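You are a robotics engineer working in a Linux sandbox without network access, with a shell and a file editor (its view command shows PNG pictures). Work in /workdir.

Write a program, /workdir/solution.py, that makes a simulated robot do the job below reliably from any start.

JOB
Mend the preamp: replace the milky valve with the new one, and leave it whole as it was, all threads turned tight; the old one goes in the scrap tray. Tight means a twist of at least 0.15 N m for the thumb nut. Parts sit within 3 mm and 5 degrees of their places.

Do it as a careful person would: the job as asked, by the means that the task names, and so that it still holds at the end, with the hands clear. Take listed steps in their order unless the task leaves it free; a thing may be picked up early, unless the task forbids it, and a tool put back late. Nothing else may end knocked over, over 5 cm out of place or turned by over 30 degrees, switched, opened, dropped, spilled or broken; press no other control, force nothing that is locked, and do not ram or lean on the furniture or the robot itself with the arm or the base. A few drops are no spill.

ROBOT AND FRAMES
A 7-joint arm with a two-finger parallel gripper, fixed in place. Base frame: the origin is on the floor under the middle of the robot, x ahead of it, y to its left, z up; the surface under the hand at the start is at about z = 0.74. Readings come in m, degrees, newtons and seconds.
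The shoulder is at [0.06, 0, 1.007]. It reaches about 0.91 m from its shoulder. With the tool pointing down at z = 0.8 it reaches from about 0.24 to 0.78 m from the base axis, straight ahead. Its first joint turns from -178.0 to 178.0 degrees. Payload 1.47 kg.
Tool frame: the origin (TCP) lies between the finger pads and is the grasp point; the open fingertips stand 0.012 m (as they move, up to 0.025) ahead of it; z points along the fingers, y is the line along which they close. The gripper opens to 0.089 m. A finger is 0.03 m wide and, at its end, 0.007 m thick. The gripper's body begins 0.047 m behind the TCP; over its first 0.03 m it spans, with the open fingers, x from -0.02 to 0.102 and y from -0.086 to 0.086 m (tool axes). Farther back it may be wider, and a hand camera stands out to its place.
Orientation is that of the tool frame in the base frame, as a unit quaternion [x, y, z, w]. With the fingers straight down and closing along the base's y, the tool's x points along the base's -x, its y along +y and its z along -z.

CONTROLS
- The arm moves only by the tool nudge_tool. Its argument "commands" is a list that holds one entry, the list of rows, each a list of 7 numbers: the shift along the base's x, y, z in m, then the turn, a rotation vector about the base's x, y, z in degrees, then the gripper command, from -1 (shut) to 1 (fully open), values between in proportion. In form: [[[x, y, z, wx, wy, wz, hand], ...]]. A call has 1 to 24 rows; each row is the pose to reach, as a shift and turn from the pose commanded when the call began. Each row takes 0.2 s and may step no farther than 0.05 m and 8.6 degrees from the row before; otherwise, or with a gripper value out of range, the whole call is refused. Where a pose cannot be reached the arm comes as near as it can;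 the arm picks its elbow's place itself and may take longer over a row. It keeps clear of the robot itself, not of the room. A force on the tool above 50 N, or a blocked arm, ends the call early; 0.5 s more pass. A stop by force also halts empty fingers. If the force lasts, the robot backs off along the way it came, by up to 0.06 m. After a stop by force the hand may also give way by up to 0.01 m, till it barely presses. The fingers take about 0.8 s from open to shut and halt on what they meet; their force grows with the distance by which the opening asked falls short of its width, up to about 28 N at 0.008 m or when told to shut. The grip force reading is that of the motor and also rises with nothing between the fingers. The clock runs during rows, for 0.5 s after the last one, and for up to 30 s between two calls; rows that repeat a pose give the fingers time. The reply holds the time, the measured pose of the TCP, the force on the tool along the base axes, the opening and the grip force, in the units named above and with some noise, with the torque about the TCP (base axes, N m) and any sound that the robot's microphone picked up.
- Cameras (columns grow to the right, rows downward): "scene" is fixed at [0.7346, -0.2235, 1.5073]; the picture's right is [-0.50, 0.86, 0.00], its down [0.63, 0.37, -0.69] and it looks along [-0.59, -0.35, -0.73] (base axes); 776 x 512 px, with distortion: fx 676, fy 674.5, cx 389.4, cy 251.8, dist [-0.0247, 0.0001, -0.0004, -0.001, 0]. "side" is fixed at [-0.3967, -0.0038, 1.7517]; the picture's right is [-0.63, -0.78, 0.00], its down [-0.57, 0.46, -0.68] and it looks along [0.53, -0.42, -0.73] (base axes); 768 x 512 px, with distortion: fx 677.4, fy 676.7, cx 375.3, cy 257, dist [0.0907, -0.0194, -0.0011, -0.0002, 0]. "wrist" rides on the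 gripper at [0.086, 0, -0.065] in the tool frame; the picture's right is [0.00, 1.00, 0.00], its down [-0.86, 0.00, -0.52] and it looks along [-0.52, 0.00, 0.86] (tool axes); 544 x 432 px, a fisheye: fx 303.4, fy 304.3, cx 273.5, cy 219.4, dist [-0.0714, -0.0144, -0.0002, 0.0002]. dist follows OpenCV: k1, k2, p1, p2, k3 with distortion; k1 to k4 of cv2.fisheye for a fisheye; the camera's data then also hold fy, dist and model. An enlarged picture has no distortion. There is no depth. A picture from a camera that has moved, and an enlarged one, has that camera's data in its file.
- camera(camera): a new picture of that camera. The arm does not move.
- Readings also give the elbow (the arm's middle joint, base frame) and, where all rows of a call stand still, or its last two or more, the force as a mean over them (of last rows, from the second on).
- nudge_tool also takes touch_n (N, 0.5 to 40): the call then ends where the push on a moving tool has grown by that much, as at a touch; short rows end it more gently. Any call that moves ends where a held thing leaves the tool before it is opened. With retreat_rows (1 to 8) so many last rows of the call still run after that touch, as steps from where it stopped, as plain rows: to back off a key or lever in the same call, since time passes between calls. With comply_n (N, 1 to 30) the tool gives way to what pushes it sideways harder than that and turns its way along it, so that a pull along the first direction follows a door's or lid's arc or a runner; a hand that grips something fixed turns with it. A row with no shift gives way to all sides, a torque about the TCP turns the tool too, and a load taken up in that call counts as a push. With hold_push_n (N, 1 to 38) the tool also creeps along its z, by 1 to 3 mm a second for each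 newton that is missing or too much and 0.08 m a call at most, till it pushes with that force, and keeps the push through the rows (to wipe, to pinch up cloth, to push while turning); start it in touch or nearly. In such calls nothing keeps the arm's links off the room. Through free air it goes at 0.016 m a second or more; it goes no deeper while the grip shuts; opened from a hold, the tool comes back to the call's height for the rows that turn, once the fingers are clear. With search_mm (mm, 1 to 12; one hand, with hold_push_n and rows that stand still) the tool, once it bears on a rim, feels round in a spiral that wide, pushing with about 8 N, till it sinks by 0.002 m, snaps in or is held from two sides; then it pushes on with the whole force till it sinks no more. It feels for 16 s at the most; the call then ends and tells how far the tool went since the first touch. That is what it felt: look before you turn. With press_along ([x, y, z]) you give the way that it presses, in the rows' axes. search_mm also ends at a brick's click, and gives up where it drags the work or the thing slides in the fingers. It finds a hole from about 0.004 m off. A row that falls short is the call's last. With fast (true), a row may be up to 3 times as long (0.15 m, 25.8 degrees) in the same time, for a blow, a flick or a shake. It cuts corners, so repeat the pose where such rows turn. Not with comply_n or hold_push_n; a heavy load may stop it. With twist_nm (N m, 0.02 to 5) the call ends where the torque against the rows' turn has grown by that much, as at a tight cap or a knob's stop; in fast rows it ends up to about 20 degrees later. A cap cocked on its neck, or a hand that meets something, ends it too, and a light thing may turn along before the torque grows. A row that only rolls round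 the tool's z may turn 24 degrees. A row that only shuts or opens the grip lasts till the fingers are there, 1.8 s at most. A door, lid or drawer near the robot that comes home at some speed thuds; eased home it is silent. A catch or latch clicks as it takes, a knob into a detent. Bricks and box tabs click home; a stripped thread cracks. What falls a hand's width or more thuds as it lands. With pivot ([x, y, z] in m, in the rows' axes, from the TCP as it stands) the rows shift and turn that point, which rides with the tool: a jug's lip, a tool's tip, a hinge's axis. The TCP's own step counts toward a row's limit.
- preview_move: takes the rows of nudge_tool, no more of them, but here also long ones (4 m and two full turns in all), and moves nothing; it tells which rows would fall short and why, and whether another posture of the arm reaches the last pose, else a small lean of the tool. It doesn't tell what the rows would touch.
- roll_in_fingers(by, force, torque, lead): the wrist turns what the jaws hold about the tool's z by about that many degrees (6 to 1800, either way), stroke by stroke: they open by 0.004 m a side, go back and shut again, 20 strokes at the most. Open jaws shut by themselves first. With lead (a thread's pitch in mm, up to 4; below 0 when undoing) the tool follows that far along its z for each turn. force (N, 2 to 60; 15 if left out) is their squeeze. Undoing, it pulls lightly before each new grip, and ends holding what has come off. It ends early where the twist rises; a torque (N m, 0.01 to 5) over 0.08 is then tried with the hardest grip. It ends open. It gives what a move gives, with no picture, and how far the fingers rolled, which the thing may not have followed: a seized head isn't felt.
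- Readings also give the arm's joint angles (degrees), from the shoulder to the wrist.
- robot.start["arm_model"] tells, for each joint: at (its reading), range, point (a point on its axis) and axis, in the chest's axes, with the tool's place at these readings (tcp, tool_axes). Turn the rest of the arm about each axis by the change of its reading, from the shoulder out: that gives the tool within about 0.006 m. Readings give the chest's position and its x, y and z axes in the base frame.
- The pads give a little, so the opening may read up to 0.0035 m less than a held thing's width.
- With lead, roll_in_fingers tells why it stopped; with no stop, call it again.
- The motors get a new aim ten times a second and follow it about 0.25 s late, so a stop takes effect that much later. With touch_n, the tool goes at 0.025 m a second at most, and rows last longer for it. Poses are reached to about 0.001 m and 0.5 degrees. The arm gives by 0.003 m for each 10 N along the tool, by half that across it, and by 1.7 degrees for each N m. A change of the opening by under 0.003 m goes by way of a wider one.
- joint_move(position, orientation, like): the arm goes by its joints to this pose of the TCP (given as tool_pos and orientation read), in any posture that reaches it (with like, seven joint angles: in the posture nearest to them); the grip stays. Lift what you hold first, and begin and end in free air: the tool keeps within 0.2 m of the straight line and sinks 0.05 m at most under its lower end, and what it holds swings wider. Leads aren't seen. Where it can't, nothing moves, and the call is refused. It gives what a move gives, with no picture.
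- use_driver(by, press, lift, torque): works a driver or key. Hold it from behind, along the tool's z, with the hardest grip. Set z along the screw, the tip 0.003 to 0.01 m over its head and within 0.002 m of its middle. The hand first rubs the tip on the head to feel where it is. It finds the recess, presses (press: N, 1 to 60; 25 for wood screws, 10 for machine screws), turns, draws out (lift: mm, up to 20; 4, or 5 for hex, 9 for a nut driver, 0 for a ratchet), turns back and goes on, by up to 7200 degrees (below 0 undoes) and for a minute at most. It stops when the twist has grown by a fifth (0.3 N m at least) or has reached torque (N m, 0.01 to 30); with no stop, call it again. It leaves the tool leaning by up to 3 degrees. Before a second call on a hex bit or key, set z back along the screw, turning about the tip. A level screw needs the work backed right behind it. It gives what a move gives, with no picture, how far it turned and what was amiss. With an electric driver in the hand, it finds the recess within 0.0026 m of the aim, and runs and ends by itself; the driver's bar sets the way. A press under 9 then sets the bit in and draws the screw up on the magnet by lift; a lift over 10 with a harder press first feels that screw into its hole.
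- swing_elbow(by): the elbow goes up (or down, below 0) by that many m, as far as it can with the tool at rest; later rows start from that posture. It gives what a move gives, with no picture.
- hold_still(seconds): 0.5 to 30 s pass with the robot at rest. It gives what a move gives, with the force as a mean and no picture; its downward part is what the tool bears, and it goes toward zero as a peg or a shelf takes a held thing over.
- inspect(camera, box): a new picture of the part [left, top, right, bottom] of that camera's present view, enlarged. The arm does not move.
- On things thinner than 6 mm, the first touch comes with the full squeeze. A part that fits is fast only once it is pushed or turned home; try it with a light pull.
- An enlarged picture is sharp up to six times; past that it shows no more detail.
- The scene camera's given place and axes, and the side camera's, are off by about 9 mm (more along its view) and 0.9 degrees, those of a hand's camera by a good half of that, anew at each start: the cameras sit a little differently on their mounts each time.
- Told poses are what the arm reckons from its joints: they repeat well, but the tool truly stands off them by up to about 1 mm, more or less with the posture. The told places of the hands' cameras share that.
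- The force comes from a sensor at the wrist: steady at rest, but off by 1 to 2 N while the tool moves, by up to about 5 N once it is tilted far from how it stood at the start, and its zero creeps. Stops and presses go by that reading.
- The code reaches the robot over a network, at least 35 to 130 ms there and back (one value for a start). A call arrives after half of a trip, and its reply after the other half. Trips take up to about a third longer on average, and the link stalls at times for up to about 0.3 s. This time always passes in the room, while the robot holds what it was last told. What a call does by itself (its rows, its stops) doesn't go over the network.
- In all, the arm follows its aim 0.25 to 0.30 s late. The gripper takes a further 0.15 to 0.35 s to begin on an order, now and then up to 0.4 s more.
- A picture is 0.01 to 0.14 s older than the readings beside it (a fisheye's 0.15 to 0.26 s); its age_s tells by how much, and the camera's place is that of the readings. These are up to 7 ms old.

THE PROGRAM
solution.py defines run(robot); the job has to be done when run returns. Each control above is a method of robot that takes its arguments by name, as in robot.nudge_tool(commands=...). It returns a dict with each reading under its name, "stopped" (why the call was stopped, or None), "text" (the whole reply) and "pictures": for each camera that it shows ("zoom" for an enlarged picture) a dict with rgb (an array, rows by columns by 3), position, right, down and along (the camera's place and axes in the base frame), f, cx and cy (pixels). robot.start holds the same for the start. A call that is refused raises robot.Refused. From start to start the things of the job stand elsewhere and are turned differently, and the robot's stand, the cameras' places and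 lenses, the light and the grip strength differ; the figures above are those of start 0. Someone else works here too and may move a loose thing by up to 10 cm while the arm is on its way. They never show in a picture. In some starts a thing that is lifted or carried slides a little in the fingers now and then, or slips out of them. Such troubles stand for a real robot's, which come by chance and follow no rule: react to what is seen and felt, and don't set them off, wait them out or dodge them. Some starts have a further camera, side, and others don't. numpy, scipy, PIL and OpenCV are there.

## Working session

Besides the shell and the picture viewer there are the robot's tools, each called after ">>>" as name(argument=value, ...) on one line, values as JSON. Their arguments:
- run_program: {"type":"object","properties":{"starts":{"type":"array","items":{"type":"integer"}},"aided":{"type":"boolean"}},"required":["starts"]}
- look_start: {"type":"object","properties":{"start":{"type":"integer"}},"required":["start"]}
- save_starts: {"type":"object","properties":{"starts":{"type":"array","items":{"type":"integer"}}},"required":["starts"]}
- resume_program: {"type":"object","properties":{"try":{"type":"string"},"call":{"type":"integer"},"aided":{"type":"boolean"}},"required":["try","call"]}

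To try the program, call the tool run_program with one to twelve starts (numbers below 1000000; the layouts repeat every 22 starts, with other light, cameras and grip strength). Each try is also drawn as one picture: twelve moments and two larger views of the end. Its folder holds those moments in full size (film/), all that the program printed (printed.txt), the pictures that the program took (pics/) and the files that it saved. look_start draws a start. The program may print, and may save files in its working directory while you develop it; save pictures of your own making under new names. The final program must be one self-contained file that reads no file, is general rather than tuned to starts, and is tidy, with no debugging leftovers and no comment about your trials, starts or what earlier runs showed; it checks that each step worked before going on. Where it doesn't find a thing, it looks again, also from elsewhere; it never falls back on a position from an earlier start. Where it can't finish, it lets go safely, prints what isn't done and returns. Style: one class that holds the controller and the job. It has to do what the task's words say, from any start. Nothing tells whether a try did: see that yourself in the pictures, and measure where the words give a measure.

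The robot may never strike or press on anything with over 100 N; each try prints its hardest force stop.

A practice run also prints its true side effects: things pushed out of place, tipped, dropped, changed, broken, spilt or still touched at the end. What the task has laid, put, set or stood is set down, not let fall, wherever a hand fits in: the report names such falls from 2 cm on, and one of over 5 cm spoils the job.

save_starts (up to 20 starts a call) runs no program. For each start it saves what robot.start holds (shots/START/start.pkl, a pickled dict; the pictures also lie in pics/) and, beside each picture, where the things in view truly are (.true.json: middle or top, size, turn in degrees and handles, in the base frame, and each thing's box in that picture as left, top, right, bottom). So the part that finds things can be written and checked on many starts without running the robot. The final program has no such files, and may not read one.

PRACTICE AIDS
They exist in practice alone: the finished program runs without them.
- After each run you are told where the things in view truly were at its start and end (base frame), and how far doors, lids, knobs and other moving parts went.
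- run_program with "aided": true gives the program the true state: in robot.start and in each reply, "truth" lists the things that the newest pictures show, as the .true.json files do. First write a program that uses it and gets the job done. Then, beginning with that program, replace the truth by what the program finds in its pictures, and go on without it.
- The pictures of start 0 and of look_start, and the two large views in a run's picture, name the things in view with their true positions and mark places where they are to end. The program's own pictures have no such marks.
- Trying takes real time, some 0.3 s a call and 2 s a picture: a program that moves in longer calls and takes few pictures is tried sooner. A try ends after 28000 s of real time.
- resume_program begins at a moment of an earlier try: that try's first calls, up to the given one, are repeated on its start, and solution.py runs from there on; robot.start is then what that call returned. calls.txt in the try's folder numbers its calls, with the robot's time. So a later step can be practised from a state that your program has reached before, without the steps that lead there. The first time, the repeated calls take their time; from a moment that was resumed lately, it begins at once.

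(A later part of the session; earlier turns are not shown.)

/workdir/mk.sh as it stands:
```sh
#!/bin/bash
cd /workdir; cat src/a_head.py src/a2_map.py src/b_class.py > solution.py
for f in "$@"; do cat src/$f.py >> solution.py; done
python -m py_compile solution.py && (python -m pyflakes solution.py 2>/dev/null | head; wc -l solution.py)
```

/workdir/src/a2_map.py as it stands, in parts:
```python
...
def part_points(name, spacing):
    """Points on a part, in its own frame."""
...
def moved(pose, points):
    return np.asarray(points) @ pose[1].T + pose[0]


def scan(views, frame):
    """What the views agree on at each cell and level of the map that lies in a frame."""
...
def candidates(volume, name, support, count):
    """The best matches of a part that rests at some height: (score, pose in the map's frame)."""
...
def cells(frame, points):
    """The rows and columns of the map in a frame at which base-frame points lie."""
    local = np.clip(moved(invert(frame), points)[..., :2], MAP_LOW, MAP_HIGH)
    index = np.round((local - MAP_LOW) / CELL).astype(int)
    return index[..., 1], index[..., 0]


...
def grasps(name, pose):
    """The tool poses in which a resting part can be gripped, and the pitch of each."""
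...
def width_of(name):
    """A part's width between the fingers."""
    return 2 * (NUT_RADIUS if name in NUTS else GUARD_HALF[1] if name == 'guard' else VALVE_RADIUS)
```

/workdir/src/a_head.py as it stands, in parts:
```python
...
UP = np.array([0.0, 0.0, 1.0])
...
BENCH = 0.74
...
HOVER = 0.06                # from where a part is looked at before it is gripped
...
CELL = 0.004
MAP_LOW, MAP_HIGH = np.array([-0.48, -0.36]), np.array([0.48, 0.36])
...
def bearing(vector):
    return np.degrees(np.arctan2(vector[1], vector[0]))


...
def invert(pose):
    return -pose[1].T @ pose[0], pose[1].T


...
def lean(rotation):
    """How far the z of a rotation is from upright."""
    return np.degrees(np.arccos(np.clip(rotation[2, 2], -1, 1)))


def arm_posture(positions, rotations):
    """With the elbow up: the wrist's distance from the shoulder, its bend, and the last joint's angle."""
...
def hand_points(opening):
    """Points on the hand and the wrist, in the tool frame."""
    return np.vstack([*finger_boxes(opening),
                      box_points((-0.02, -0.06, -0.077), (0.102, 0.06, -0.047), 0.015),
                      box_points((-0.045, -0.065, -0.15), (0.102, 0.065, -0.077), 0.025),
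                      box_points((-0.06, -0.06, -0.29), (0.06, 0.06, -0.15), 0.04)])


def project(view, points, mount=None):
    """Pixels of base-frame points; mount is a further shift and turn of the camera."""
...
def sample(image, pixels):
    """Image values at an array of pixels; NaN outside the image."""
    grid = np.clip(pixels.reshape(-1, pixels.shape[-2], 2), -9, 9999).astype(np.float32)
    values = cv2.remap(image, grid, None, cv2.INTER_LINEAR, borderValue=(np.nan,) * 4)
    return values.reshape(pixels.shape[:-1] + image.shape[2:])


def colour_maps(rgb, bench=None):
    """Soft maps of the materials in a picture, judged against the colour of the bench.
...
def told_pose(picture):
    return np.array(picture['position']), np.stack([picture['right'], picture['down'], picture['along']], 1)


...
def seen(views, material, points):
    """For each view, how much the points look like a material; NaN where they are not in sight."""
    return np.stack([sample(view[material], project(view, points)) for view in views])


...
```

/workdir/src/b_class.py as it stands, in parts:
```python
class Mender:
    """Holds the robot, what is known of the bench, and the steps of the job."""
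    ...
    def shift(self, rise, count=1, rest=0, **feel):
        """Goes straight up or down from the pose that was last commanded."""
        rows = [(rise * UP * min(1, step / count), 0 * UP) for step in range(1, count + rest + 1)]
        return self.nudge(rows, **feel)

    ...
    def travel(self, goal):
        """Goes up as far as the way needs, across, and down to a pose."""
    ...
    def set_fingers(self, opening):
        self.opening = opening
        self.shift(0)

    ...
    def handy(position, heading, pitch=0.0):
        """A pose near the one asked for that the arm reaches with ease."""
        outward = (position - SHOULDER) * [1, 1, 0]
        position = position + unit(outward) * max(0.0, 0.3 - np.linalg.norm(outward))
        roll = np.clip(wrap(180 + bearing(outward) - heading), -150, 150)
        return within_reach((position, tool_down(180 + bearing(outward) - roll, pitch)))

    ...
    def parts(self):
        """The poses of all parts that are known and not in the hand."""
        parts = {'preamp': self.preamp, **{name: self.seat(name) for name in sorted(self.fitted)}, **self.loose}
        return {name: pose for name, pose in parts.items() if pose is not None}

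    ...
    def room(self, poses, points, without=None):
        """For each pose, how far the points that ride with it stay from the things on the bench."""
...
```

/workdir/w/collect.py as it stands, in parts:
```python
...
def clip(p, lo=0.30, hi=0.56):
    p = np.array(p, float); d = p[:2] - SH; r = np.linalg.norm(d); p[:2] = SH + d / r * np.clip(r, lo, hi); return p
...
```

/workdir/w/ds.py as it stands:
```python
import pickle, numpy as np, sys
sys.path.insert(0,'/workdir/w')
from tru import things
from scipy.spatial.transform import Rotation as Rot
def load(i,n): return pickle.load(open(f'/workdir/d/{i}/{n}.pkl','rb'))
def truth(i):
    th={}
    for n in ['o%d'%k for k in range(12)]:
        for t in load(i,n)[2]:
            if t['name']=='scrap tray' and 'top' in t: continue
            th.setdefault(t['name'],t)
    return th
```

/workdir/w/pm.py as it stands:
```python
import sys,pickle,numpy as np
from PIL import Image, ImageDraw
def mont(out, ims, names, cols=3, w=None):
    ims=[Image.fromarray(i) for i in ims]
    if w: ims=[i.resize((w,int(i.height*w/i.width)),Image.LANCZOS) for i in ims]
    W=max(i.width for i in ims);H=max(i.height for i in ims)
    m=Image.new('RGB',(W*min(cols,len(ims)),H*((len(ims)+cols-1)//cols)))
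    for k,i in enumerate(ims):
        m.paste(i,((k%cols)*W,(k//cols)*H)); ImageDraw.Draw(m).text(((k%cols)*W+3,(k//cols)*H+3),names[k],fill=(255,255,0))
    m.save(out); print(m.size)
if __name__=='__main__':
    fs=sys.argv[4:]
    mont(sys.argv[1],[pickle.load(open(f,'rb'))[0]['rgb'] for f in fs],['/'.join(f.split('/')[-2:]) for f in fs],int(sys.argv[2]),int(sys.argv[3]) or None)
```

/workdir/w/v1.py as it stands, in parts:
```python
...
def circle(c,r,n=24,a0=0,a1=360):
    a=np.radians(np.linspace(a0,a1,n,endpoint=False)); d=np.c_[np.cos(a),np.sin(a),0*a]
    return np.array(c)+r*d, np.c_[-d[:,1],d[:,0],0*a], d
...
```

View /tmp/a.png

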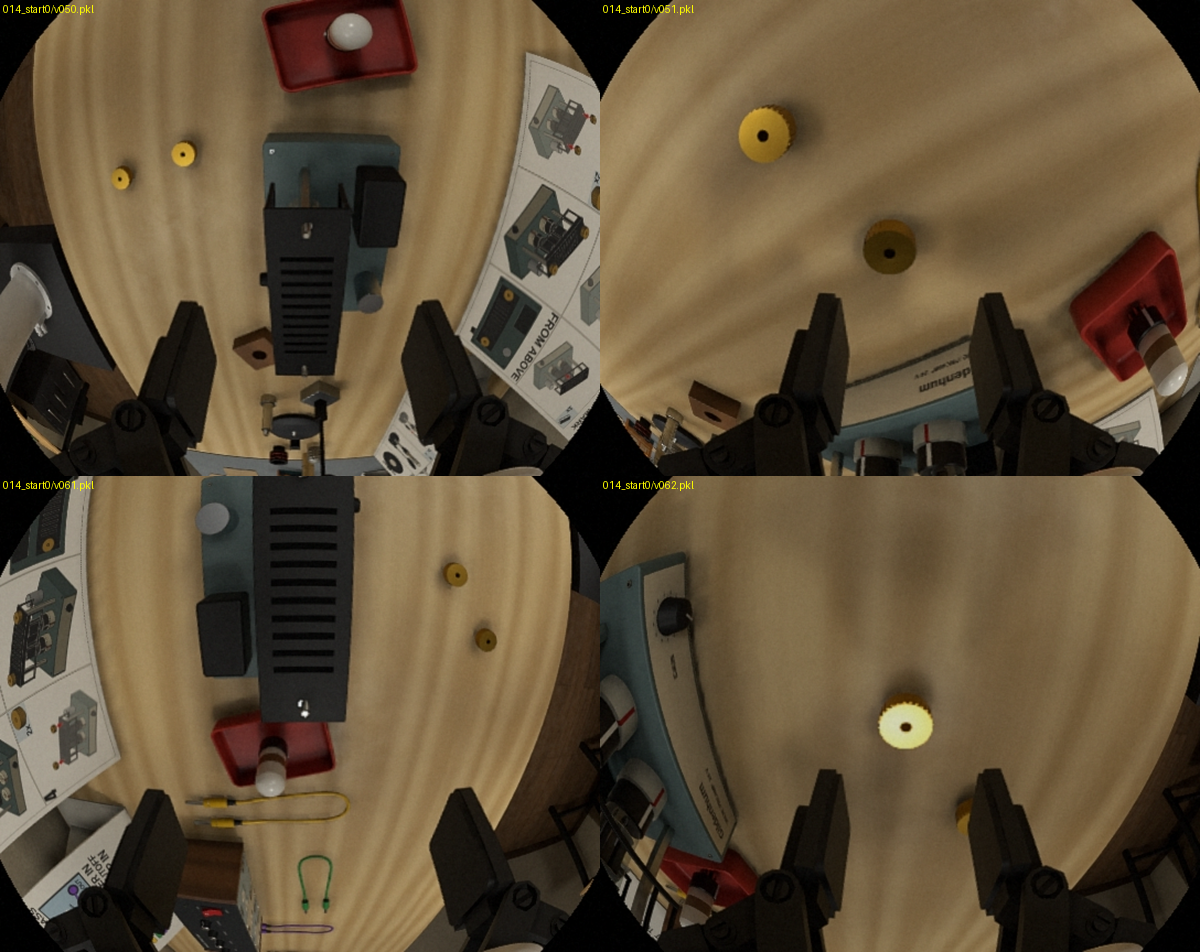

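```bash
cd /workdir; sed -n '/== fit_new_valve/,$p' runs/014_start1/log.txt | grep -v twist | cut -c1-200 | head -30; cat w/dev.py; cat w/lay.py; python w/lay.py
```

```text
 346.9  == fit_new_valve call 198
 358.0  fit new valve v29 q0.42 moved (7.7,3.7,-0.0)
 358.0  fit new valve v29 q0.84 moved (-11.6,9.1,1.1)
 358.0  located new valve at (125.7,-68.5,755.6) lean 91.5 err (-0.3,-0.4,0.6) tilt 92 yaw 9
 358.0  SETBACK RuntimeError('there is no room to grip the new valve') ['fit_new_valve', 'fetch_new_valve', 'choose_grasp', 'choose_grasp', 'require'] call 206 view 29
 358.0  == recover call 206
 390.9  fit_preamp v38 q0.87 stray 0.8
 390.9  chart tray at (-188.0,24.0,754.0) lean 0.0
 390.9  chart new valve at (128.8,-66.8,754.5) lean 91.5 err (-1.4,-3.8,-0.5) tilt 92 yaw 7
 390.9  chart left nut at (-100.0,-120.0,748.0) lean 0.0 err (0.8,-0.4,0.0) tilt 0 yaw -63
 390.9  chart right nut at (0.0,-220.0,748.0) lean 0.0 err (0.4,-0.4,0.0) tilt 0 yaw -54
 390.9  chart guard at (-160.0,-236.0,764.5) lean 0.0 err (3.2,-1.9,0.5) tilt 0 yaw 5
 390.9  chart old valve at (123.3,267.5,754.5) lean 91.5 err (-48.2,-393.3,-31.5) tilt 0 yaw 70
 390.9  preamp at (0.0,0.0,859.5) lean 0.0 err (56.9,-281.9,95.5) tilt 0 yaw -15 mount (0.2,-1.0,15.8)
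 390.9  == fit_new_valve call 228
 401.8  fit new valve v40 q0.88 moved (0.1,4.3,1.6)
 401.8  fit new valve v40 q0.52 moved (-0.9,6.5,0.5)
 401.8  located new valve at (125.0,-68.6,756.1) lean 91.5 err (0.0,0.2,1.1) tilt 92 yaw 9
 401.8  SETBACK RuntimeError('there is no room to grip the new valve') ['fit_new_valve', 'fetch_new_valve', 'choose_grasp', 'choose_grasp', 'require'] call 234 view 40
 401.8  == recover call 234
 436.9  fit_preamp v49 q0.86 stray 0.5
 436.9  chart tray at (-188.0,24.0,754.0) lean 0.0
 436.9  chart new valve at (124.8,-62.8,754.5) lean 91.5 err (4.3,-3.8,-0.5) tilt 92 yaw 7
 436.9  chart left nut at (-100.0,-120.0,748.0) lean 0.0 err (0.8,-0.4,0.0) tilt 0 yaw -63
 436.9  chart right nut at (0.0,-220.0,748.0) lean 0.0 err (0.4,-0.4,0.0) tilt 0 yaw -54
 436.9  chart guard at (-160.0,-236.0,764.5) lean 0.0 err (3.2,-1.9,0.5) tilt 0 yaw 5
 436.9  chart old valve at (123.3,267.5,754.5) lean 91.5 err (-48.2,-393.3,-31.5) tilt 0 yaw 70
 436.9  preamp at (0.0,0.0,859.5) lean 0.0 err (56.9,-281.9,95.5) tilt 0 yaw -15 mount (0.2,-1.0,15.8)
 436.9  == fit_new_valve call 257
 447.7  fit new valve v51 q0.90 moved (-5.6,4.7,1.6)
import sys,pickle,numpy as np,cv2
sys.path.insert(0,'/workdir/w'); sys.path.insert(0,'/workdir/src')
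from ds import *; from pm import mont
exec(open('/workdir/src/a_head.py').read()+open('/workdir/src/a2_map.py').read())
np.set_printoptions(suppress=True,linewidth=200,precision=4)
FING=np.zeros((432,544),bool); FING[280:]=True; FING[280:400,175:370]=False
def mk(p,mount=None,bench=None,mask=True):
    v=dict(p); ax=np.stack([p['right'],p['down'],p['along']],1)
    if mount is not None: v['position']=p['position']+ax@mount[:3]; ax=ax@Rotation.from_rotvec(mount[3:]).as_matrix()
    v['axes']=ax; m,b=colour_maps(p['rgb'],bench); v.update(m); v['bench']=b
    v['balanced']=cv2.GaussianBlur(p['rgb'].astype(np.float32),(0,0),0.7)/np.exp([b[0],0,b[1]]).astype(np.float32)
    if p.get('model')=='fisheye' and mask:
        yy,xx=np.mgrid[:432,:544]; bad=FING|(np.hypot(xx-p['cx'],yy-p['cy'])>268)
        for k in m: v[k][bad]=np.nan
    return v
from dev import *
for i in range(22):
    T=truth(i); g=T['valve guard']; G=np.array([*g['centre'][:2],0]); yaw=g['yaw']; L=lambda p:(turn('z',-yaw)@(np.array(p)-G))[:2]
    sh=L(SHOULDER)
    o=f"{i:2d} sh({sh[0]:+.2f},{sh[1]:+.2f}) az{bearing(G-SHOULDER):5.0f} "
    for n in ['new valve','scrap tray','valve holder','pop shield']:
        t=T.get(n)
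        if t: p=L(t['centre']); o+=f"| {n[:7]} ({p[0]:+.3f},{p[1]:+.3f}) y{wrap(t['yaw']-yaw):5.0f} "+(f"t{t['tilt']} r{np.hypot(*(np.array(t['centre'])-SHOULDER)[:2]):.2f}" if n=='new valve' else '')
    print(o)
 0 sh(+0.13,-0.51) az  -75 | new val (+0.118,-0.161) y  -72 t0 r0.35| scrap t (-0.190,+0.031) y   13 | valve h (+0.202,-0.061) y   31 | pop shi (+0.325,+0.029) y   50 
 1 sh(+0.15,-0.56) az  -30 | new val (+0.124,-0.069) y  -67 t92 r0.50| scrap t (-0.189,+0.023) y  -27 | valve h (+0.055,-0.136) y   23 | pop shi (+0.325,+0.029) y   50 
 2 sh(+0.15,-0.56) az  -30 | new val (+0.066,-0.191) y  -93 t0 r0.38| scrap t (-0.191,-0.041) y   10 | valve h (+0.194,-0.025) y  -10 | pop shi (+0.325,+0.029) y   50 
 3 sh(+0.15,-0.56) az  -30 | new val (+0.088,-0.097) y -101 t0 r0.47| scrap t (-0.191,+0.034) y   -2 | valve h (+0.178,+0.098) y  -26 | pop shi (+0.325,+0.029) y   50 
 4 sh(+0.14,-0.50) az   16 | new val (-0.158,-0.131) y  138 t0 r0.47| scrap t (-0.183,+0.119) y   -7 | valve h (+0.198,+0.098) y   18 | pop shi (+0.325,+0.029) y   50 
 5 sh(+0.18,-0.56) az  -72 | new val (+0.096,-0.173) y  119 t0 r0.39| scrap t (-0.188,+0.010) y  -12 | valve h (+0.218,-0.018) y  -19 | pop shi (+0.325,+0.029) y   50 
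 6 sh(+0.15,-0.61) az  -31 | new val (+0.235,-0.195) y   31 t92 r0.43| scrap t (-0.175,+0.019) y   -2 | valve h (+0.178,-0.115) y   35 | pop shi (+0.325,+0.028) y   50 
 7 sh(+0.20,-0.61) az  -27 | new val (+0.177,-0.013) y  100 t0 r0.60| scrap t (-0.174,-0.044) y   -9 | valve h (+0.127,-0.117) y   -1 | pop shi (+0.325,+0.029) y   50 
 8 sh(+0.09,-0.50) az   11 | new val (+0.224,-0.049) y   79 t0 r0.47| scrap t (-0.195,+0.059) y   16 | valve h (+0.062,-0.138) y    0 | pop shi (+0.325,+0.029) y   50 
 9 sh(-0.06,-0.61) az   39 | new val (+0.158,-0.001) y  121 t0 r0.65| scrap t (-0.206,+0.059) y  -14 | valve h (+0.106,-0.088) y   -4 | pop shi (+0.325,+0.028) y   50 
10 sh(+0.15,-0.56) az  -30 | new val (+0.035,+0.180) y   39 t0 r0.75| scrap t (-0.211,+0.042) y    2 | valve h (+0.182,-0.009) y   17 | pop shi (+0.325,+0.029) y   50 
11 sh(+0.05,-0.61) az  -40 | new val (+0.243,+0.008) y   68 t0 r0.65| scrap t (-0.174,-0.064) y    5 | valve h (+0.144,-0.118) y  -11 | pop shi (+0.325,+0.029) y   50 
12 sh(+0.18,-0.51) az  -70 | new val (+0.020,-0.165) y -161 t0 r0.38| scrap t (-0.190,+0.043) y    5 | valve h (+0.216,-0.041) y  -30 | pop shi (+0.325,+0.029) y   50 
13 sh(+0.13,-0.56) az  -76 | new val (+0.126,-0.161) y   88 t0 r0.40| scrap t (-0.201,-0.042) y -180 | valve h (+0.174,+0.020) y    5 | pop shi (+0.325,+0.029) y   50 
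14 sh(+0.00,-0.61) az  -45 | new val (+0.202,+0.035) y  100 t0 r0.68| scrap t (-0.165,+0.038) y    1 | valve h (+0.199,-0.047) y   36 | pop shi (+0.325,+0.028) y   50 
15 sh(+0.09,-0.50) az   11 | new val (+0.225,-0.062) y -166 t0 r0.45| scrap t (-0.196,+0.003) y    9 | valve h (+0.187,+0.050) y   17 | pop shi (+0.325,+0.029) y   50 
16 sh(+0.09,-0.50) az   11 | new val (+0.247,-0.072) y  -46 t0 r0.45| scrap t (-0.198,-0.011) y   27 | valve h (+0.166,+0.111) y   12 | pop shi (+0.325,+0.029) y   50 
17 sh(-0.30,-0.56) az  -73 | new val (+0.170,-0.117) y -107 t0 r0.65| scrap t (-0.167,+0.035) y   11 | valve h (+0.185,+0.103) y    8 | pop shi (+0.325,+0.029) y   50 
18 sh(+0.00,-0.61) az  -45 | new val (+0.129,+0.084) y  104 t0 r0.71| scrap t (-0.199,-0.045) y    9 | valve h (+0.155,-0.021) y  -30 | pop shi (+0.325,+0.028) y   50 
19 sh(+0.05,-0.56) az  -40 | new val (+0.160,+0.013) y -180 t0 r0.59| scrap t (-0.167,+0.025) y   -3 | valve h (+0.052,-0.098) y  -26 | pop shi (+0.326,+0.029) y   50 
20 sh(+0.13,-0.51) az  -75 | new val (+0.194,+0.016) y   40 t0 r0.53| scrap t (-0.186,-0.066) y  -22 | valve h (+0.159,+0.107) y  -28 | pop shi (+0.325,+0.029) y   50 
21 sh(+0.10,-0.56) az  -35 | new val (-0.002,-0.117) y   25 t0 r0.46| scrap t (-0.179,-0.013) y   13 | valve h (+0.162,+0.035) y  -27 | pop shi (+0.325,+0.029) y   50 
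```

```bash
cd /workdir; cat > w/st.py <<'E'
import sys,pickle,numpy as np
exec(open('/workdir/src/a_head.py').read()+open('/workdir/src/a2_map.py').read()+open('/workdir/src/b_class.py').read())
np.set_printoptions(suppress=True,linewidth=200,precision=4)
def state(run,n):
    m=Mender.__new__(Mender); m.__dict__.update(pickle.load(open(f'/workdir/runs/{run}/state{n}.pkl','rb'))); m.fields={}; return m
E
python - <<'E'
import sys; sys.path.insert(0,'w')
from st import *
m=state('014_start1',228)
pose=pickle.load(open('runs/014_start1/f040_newvalve.pkl','rb'))
print(pose[5]); p=m.loose['new valve']; print(moved(invert(m.preamp),p[0]), bearing(m.preamp[1].T@p[1][:,2]))
for g,pitch in grasps('new valve',p):
    pts=hand_points(width_of('new valve')+.02)
    print(pitch, m.room([g],pts,'new valve'), moved(g,pts)[:,2].min(), arm_posture(*g), arm_posture(g[0]+HOVER*UP,g[1]))
E
python w/pm.py /tmp/a.png 3 500 runs/014_start1/v028.pkl runs/014_start1/v029.pkl runs/014_start1/v037.pkl
```

```text
0.5170043400902161
[ 0.092  -0.088   0.7556] 29.999999999999993
0 [0.] 0.7426864988129385 (np.float64(0.4257779297956324), np.float64(47.28562499156587), np.float64(-118.12157482516051)) (np.float64(0.43095185501817196), np.float64(55.78505770674384), np.float64(-118.12157482516051))
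0 [0.] 0.7426864988129385 (np.float64(0.4257779297956324), np.float64(47.28562499156587), np.float64(61.87842517483948)) (np.float64(0.43095185501817196), np.float64(55.78505770674384), np.float64(61.87842517483949))
40 [0.] 0.7425817568808907 (np.float64(0.53057013790508), np.float64(86.99031776202906), np.float64(-141.33099642869044)) (np.float64(0.5318388041278396), np.float64(92.66977717191986), np.float64(-138.24543123159103))
50 [0.] 0.7425265747811622 (np.float64(0.5609680445154931), np.float64(97.62829500032016), np.float64(-141.80815797028345)) (np.float64(0.5594997670931429), np.float64(102.36293396196079), np.float64(-138.6004469038187))
60 [0.] 0.7424626487504646 (np.float64(0.59042157604564), np.float64(108.0977809775244), np.float64(-140.42705519924797)) (np.float64(0.5857398921956402), np.float64(111.72492791062922), np.float64(-137.2497742549284))
(1500, 500)
```

View /tmp/a.png

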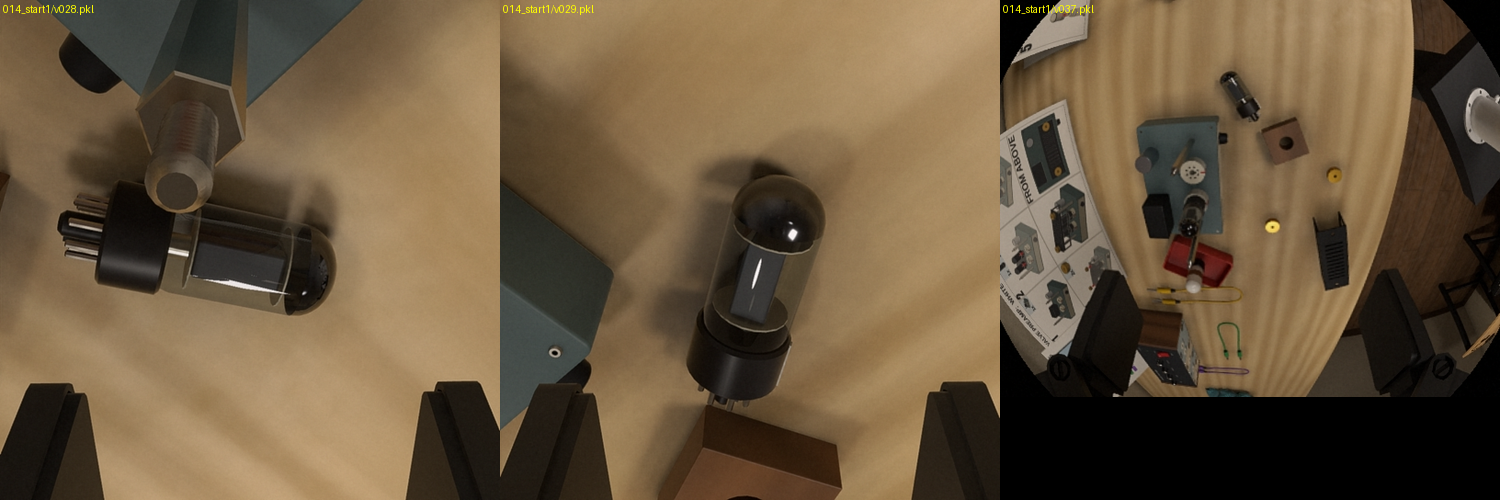

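```bash
cd /workdir; cat >> w/st.py <<'E'
def draw(m,name,poses,out='/tmp/a.png',box=None,sc=6,pts=None):
    frame,heights,bare=m.chart; h=heights.copy()
    for n,p in m.parts().items():
        if n==name: continue
        q=moved(p,part_points(n,.0025)); np.maximum.at(h,cells(frame,q),q[:,2])
    im=cv2.applyColorMap(np.clip((h-BENCH)/.2*255,0,255).astype(np.uint8),cv2.COLORMAP_TURBO); im[(h==BENCH)&~bare]=90
    im=cv2.resize(im,None,fx=sc,fy=sc,interpolation=cv2.INTER_NEAREST)
    def P(q): l=(moved(invert(frame),q)[:,:2]-MAP_LOW)/CELL*sc+sc/2; return l.astype(int)
    if m.loose.get(name):
        for u in P(moved(m.loose[name],part_points(name,.004))): cv2.circle(im,tuple(map(int,u)),1,(255,255,255),-1)
    pts=hand_points(width_of(name)+.02) if pts is None else pts
    for g in poses:
        q=moved(g,pts); r=m.room([(np.zeros(3),np.eye(3))]*1,q[:1],name)
        rr=np.array([m.room([g],x[None],name)[0] for x in pts])
        for u,k,z in zip(P(q),rr,q[:,2]):
            if z<.8 or k<.004: cv2.circle(im,tuple(map(int,u)),2,(0,0,255) if k<.004 else (0,255,0),-1)
    if box: a=((np.array(box).reshape(2,2)-MAP_LOW)/CELL*sc).astype(int); im=im[a[0,1]:a[1,1],a[0,0]:a[1,0]]
    cv2.imwrite(out,im[::-1])
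E
python - <<'E'
import sys; sys.path.insert(0,'w')
from st import *
m=state('014_start1',228); p=m.loose['new valve']
draw(m,'new valve',[grasps('new valve',p)[3][0]],box=(-.1,-.25,.4,.15),sc=7)
E
```

```text
(no output)
```

View /tmp/a.png

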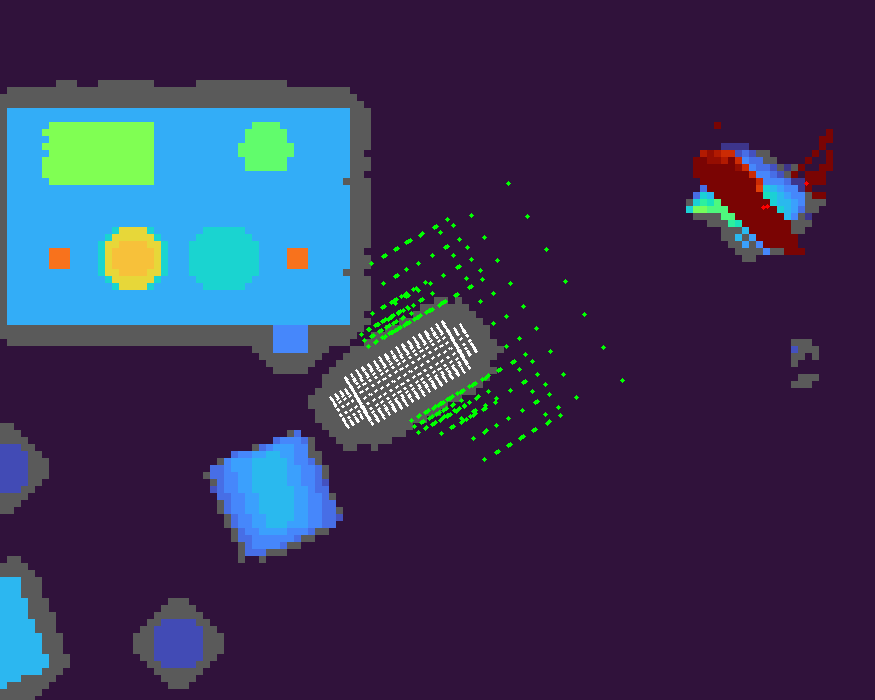

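```bash
cd /workdir; ls runs/014_start0/film | head -20; ls runs | tail -30 | tr '\n' ' '; ls w; ls d/0 | head -30
```

```text
00_0s.png
01_28s.png
02_55s.png
03_82s.png
04_107s.png
05_137s.png
06_184s.png
07_230s.png
08_285s.png
09_354s.png
10_439s.png
11_524s.png
009_start2 009_start3 009_start4 009_start5 009_start6 009_start7 009_start8 009_start9 010_start12 010_start13 010_start14 010_start15 010_start16 010_start17 010_start18 010_start19 010_start20 010_start21 011_start0 011_start11 011_start14 011_start16 011_start19 011_start21 012_start0 012_start1 013_start0 013_start1 014_start0 014_start1 base.py
cal.pkl
collect.py
cs.py
dev.py
ds.py
ed.py
lay.py
m.png
m2.png
mont.py
pm.py
pr.sh
res.py
scenes0.png
scenes1.png
scenes2.png
scenes3.png
st.py
t1.py
t10.py
t11.py
t12.py
t2.py
t3.py
t4.py
t5.py
t6.py
t7.py
t8.py
t9.py
tru.py
v0.py
v1.py
c0.pkl
c0z.pkl
c1.pkl
c1z.pkl
c2.pkl
c2z.pkl
c3.pkl
c3z.pkl
c4.pkl
c4z.pkl
c5.pkl
c5z.pkl
c6.pkl
c6z.pkl
c7.pkl
c7z.pkl
calls.txt
film
film.png
h0.pkl
h0b.pkl
h0z.pkl
h1.pkl
h1b.pkl
h1z.pkl
h2.pkl
h2b.pkl
h2z.pkl
o0.pkl
o1.pkl
```

```bash
cd /workdir; cat > src/x_hand.py <<'E'

import pickle
def run(robot):
    m = Mender(robot)
    cam = robot.start['pictures']['scene']
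    al = np.array(cam['along']); pos = np.array(cam['position']) + 0.55 * al
    h = bearing(al)
    out = []
    for heading, pitch, ops in ((h, 0, (0.089, 0.049, 0.040, 0.029)), (h + 90, 0, (0.04,))):
        m.travel(m.handy(pos, heading, pitch))
        for o in ops:
            m.set_fingers(o); m.shift(0)
            v = dict(cam); v['position'], v['axes'] = told_pose(cam)
            c = project(v, moved(m.pose, [0, 0, -0.05]))
            p = robot.inspect(camera='scene', box=[int(c[0] - 150), int(c[1] - 130), int(c[0] + 150), int(c[1] + 110)])['pictures']['zoom']
            out.append((p, m.pose, m.readings['opening']))
    pickle.dump(out, open('hand.pkl', 'wb'))
E
./mk.sh x_hand
```

```text
1475 solution.py
```

>>> run_program(starts=[0], aided=true)

```text
start 0: the program ran to its end; ended at 22 s after 19 calls; force stops 0; side effects: none; picture: runs/015_start0/film.png
truly, at the start (base frame, m): valve guard middle [0.195, -0.506, 0.859], turned -180.0 degrees; thumb nut middle [0.263, -0.506, 0.892], turned -180.0 degrees; thumb nut middle [0.127, -0.506, 0.892], turned -180.0 degrees; valve middle [0.221, -0.506, 0.828], turned -180.0 degrees; new valve middle [0.077, -0.345, 0.782], turned 108.0 degrees; milky valve middle [0.169, -0.506, 0.828], turned -180.0 degrees; scrap tray top [0.385, -0.537, 0.744], turned -167.0 degrees
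truly, at the end (base frame, m): valve guard middle [0.195, -0.506, 0.859], turned -180.0 degrees; thumb nut middle [0.263, -0.506, 0.892], turned -180.0 degrees; thumb nut middle [0.127, -0.506, 0.892], turned -180.0 degrees; valve middle [0.221, -0.506, 0.828], turned -180.0 degrees; new valve middle [0.077, -0.345, 0.782], turned 108.0 degrees; milky valve middle [0.169, -0.506, 0.828], turned -180.0 degrees; scrap tray top [0.385, -0.537, 0.744], turned -167.0 degrees; scrap tray middle [0.385, -0.537, 0.754], turned -167.0 degrees; yellow synth lead middle [0.501, -0.515, 0.743]; red power switch middle [0.622, -0.641, 0.856], turned to -14.0 degrees (shut -14.0, open 14.0); valve preamp middle [0.195, -0.53, 0.817], turned -180.0 degrees; yellow synth plug middle [0.488, -0.633, 0.747], turned -176.0 degrees; yellow synth plug middle [0.53, -0.631, 0.747], turned -176.0 degrees; desktop synth cutoff knob middle [0.678, -0.666, 0.86], turned to 75.0 degrees (shut -140.0, open 140.0); preamp gain knob middle [0.131, -0.463, 0.764], turned to -140.0 degrees (shut -140.0, open 140.0)
truly, parts that move: red power switch turns from -14 (shut) to 14 (open) degrees: -14 at the start, -14 to -14 on the way, -14 at the end; desktop synth cutoff knob turns from -140 (shut) to 140 (open) degrees: 75 at the start, 75 to 75 on the way, 75 at the end; preamp gain knob turns from -140 (shut) to 140 (open) degrees: -140 at the start, -140 to -140 on the way, -140 at the end
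```

```bash
cd /workdir; cat > /tmp/h.py <<'E'
import sys; sys.path.insert(0,'w')
from st import *
from pm import mont
ims=[];names=[]
for k,(p,pose,o) in enumerate(pickle.load(open('runs/015_start0/hand.pkl','rb'))):
    v=dict(p); v['position'],v['axes']=told_pose(p)
    # rectify on the tool's plane
    ys,zs=np.meshgrid(np.arange(-.11,.11,.0004),np.arange(-.16,.04,.0004))
    P=np.dstack([0*ys+(-0.015 if k<4 else 0),ys,zs]) if k<4 else np.dstack([ys+.03,0*ys,zs])
    im=sample(p['rgb'].astype(np.float32),project(v,moved(pose,P))); im=(np.nan_to_num(im/255)**.55*255).astype(np.uint8).copy()
    for a in np.arange(-.1,.11,.02):
        for b in np.arange(-.14,.04,.02): cv2.circle(im,(int((a+.11)/.0004),int((b+.16)/.0004)),2,(255,0,0) if abs(a)>1e-6 and abs(b)>1e-6 else (0,255,0),-1)
    ims.append(im); names.append(f'{o}')
mont('/tmp/a.png',ims,names,3)
E
python /tmp/h.py
```

```text
(1650, 1000)
```

View /tmp/a.png

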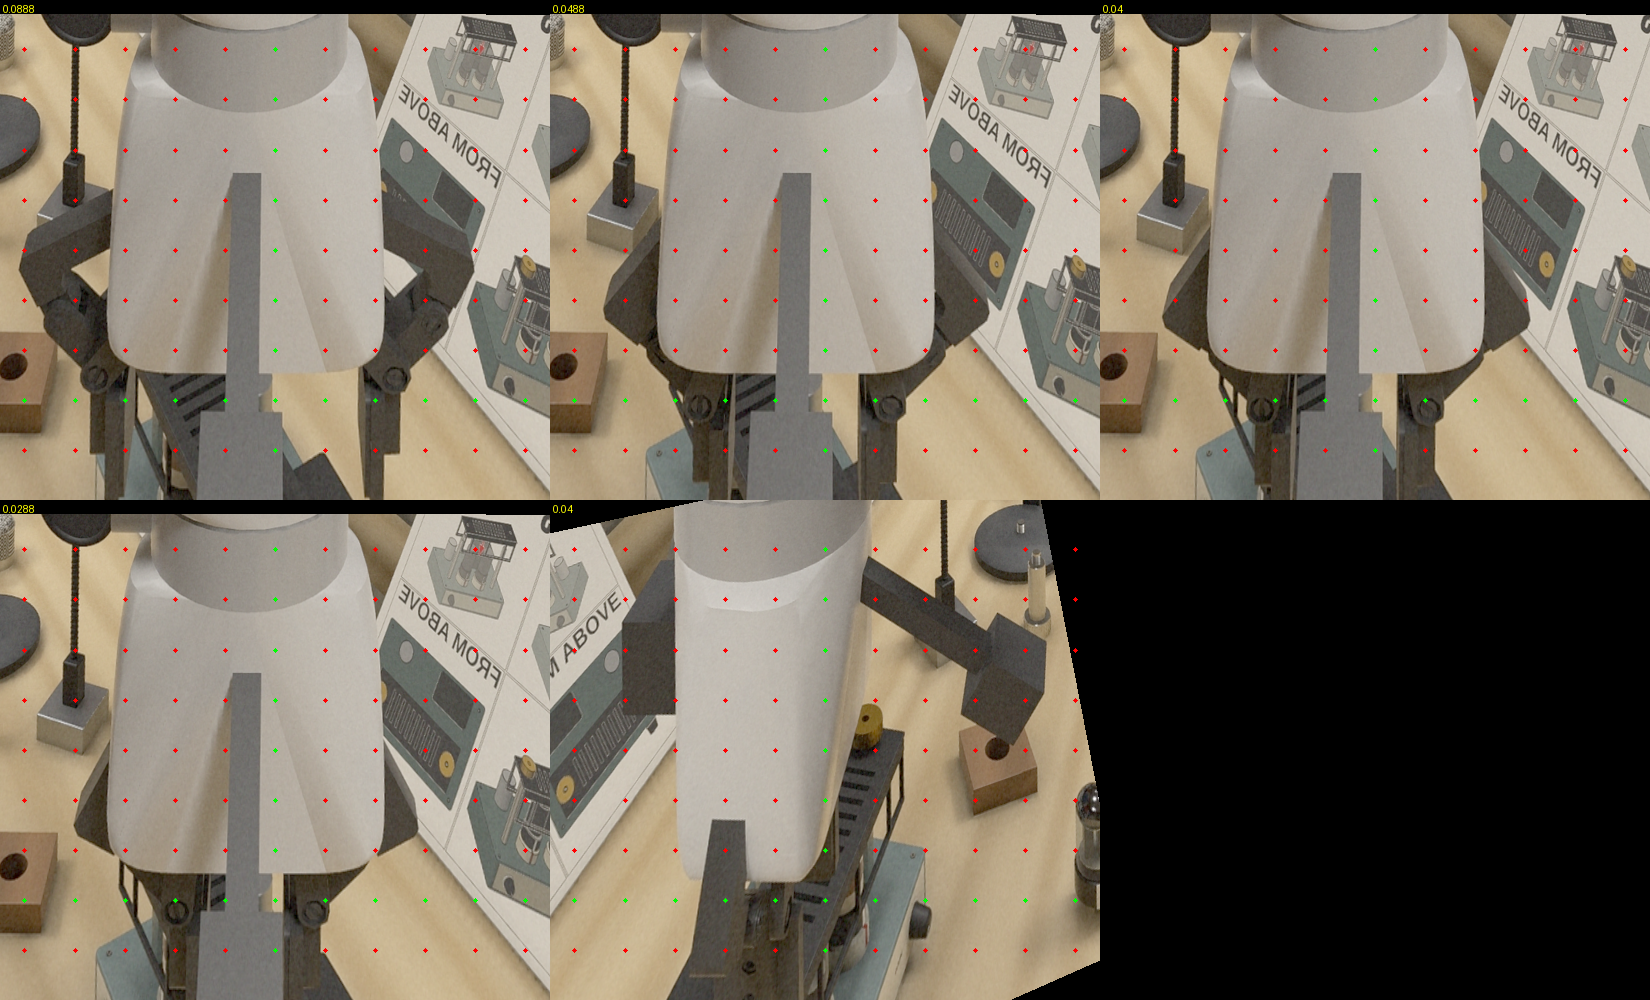

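```bash
cd /workdir; cat >> w/st.py <<'E'
from pm import mont
def view(run,n,bench=None):
    v,r,t,p=pickle.load(open(f'/workdir/runs/{run}/v{n:03d}.pkl','rb'))
    maps,b=colour_maps(v['rgb'],v['bench']); gains=np.exp([b[0],0,b[1]]).astype(np.float32)
    maps['balanced']=cv2.GaussianBlur(v['rgb'].astype(np.float32),(0,0),0.7)/gains
    for k,im in maps.items(): im[v['hidden']]=np.nan; v[k]=im
    v.update(readings=r,truth=t,preamp=p,n=n); return v
def tr(v,name): return [x for x in v['truth'] if x['name']==name and 'centre' in x]
E
python - <<'E'
import sys; sys.path.insert(0,'w')
from st import *
for run,ns in (('014_start0',range(36,45)),('014_start1',range(30,39))):
    vs=[view(run,n) for n in ns]; P=vs[-1]['preamp']
    vol=scan(vs,P); t=[tr(v,'milky valve') for v in vs if tr(v,'milky valve')][0][0]; c=moved(invert(P),t['centre']); print(c,t['tilt'])
    for s,p in candidates(vol,'old valve',BENCH,5): print(round(s,2),moved(p,.0425*UP),round(lean(p[1])))
    pose=(np.array(t['centre'])-.0425*UP,np.eye(3))
    for z in np.arange(.018,.085,.008):
        pts=moved(pose,[[0,0,z]])[None]
        print(round(z,3),' '.join(f"{m} "+','.join('-' if np.isnan(x) else str(int(x*9)) for x in seen(vs,m,pts).ravel()) for m in ('white','dark','wood')))
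    ims=[]
    for v in vs:
        u=project(v,np.array(t['centre'])).astype(int)
        if 40<u[0]<500 and 40<u[1]<390: ims.append(v['rgb'][u[1]-40:u[1]+40,u[0]-40:u[0]+40])
    mont(f'/tmp/{run}.png',ims,['']*9,9,200)
a,b=[cv2.imread(f'/tmp/014_start{i}.png') for i in (0,1)]; w=max(a.shape[1],b.shape[1])
cv2.imwrite('/tmp/a.png',np.vstack([np.pad(x,((0,0),(0,w-x.shape[1]),(0,0))) for x in (a,b)]))
E
```

```text
[-0.1902  0.0319  0.786 ] 0
0.45 [ 0.1765 -0.3673  0.7545] 92
0.43 [ 0.1865 -0.3639  0.7545] 92
0.42 [0.3132 0.0272 0.7545] 92
0.42 [ 0.0161 -0.3625  0.7545] 92
0.4 [ 0.2201 -0.3625  0.7545] 92
0.018 white 0,-,-,0,0,9,0,0,0 dark 0,-,-,2,2,0,0,7,9 wood 0,-,-,0,0,0,0,0,0
0.026 white 0,-,-,0,0,9,7,0,0 dark 0,-,-,3,0,0,0,0,7 wood 0,-,-,0,0,0,0,0,0
0.034 white 6,-,-,0,0,9,9,0,0 dark 0,-,-,2,3,0,0,0,1 wood 0,-,-,0,0,0,0,0,0
0.042 white 9,-,-,0,0,9,9,0,0 dark 0,-,-,4,0,0,0,2,0 wood 0,-,-,0,0,0,0,0,0
0.05 white 9,-,-,0,3,9,9,0,0 dark 0,-,-,0,0,0,0,0,0 wood 0,-,-,0,0,0,0,0,0
0.058 white 9,-,-,3,9,9,9,1,1 dark 0,-,-,0,0,0,0,0,0 wood 0,-,-,0,0,0,0,0,0
0.066 white 9,-,-,9,9,9,9,9,9 dark 0,-,-,0,0,0,0,0,0 wood 0,-,-,0,0,0,0,0,0
0.074 white 9,-,-,9,9,9,9,9,9 dark 0,-,-,0,0,0,0,0,0 wood 0,-,-,0,0,0,0,0,0
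0.082 white 9,-,-,-,9,9,9,9,- dark 0,-,-,-,0,0,0,0,- wood 0,-,-,-,0,0,0,0,-
(1200, 200)
[-0.1888  0.0234  0.786 ] 0
0.49 [0.3145 0.0321 0.7545] 92
0.4 [0.1233 0.2675 0.7545] 92
0.39 [0.3125 0.0287 0.7545] 92
0.37 [0.0873 0.2675 0.7545] 92
0.34 [0.0967 0.2675 0.7545] 92
0.018 white 0,-,-,0,0,9,0,0,0 dark 0,-,-,0,3,0,0,9,9 wood 0,-,-,0,0,0,0,0,0
0.026 white 0,-,-,0,0,9,2,0,0 dark 0,-,-,3,2,0,0,0,8 wood 0,-,-,0,0,0,0,0,0
0.034 white 6,-,-,0,0,9,9,0,0 dark 0,-,-,2,0,0,0,3,6 wood 0,-,-,0,0,0,0,0,0
0.042 white 9,-,-,0,0,9,9,0,0 dark 0,-,-,1,0,0,0,2,7 wood 0,-,-,0,0,0,0,0,0
0.05 white 9,-,-,0,0,9,9,3,0 dark 0,-,-,0,0,0,0,0,8 wood 0,-,-,0,0,0,0,0,0
0.058 white 9,-,-,3,9,9,9,5,0 dark 0,-,-,0,0,0,0,0,9 wood 0,-,-,0,0,0,0,0,0
0.066 white 9,-,-,9,9,9,9,9,0 dark 0,-,-,0,0,0,0,0,3 wood 0,-,-,0,0,0,0,0,3
0.074 white 9,-,-,9,9,9,9,9,9 dark 0,-,-,0,0,0,0,0,0 wood 0,-,-,0,0,0,0,0,0
0.082 white 9,-,-,-,9,9,9,9,9 dark 0,-,-,-,0,0,0,0,0 wood 0,-,-,-,0,0,0,0,0
(1200, 200)
```

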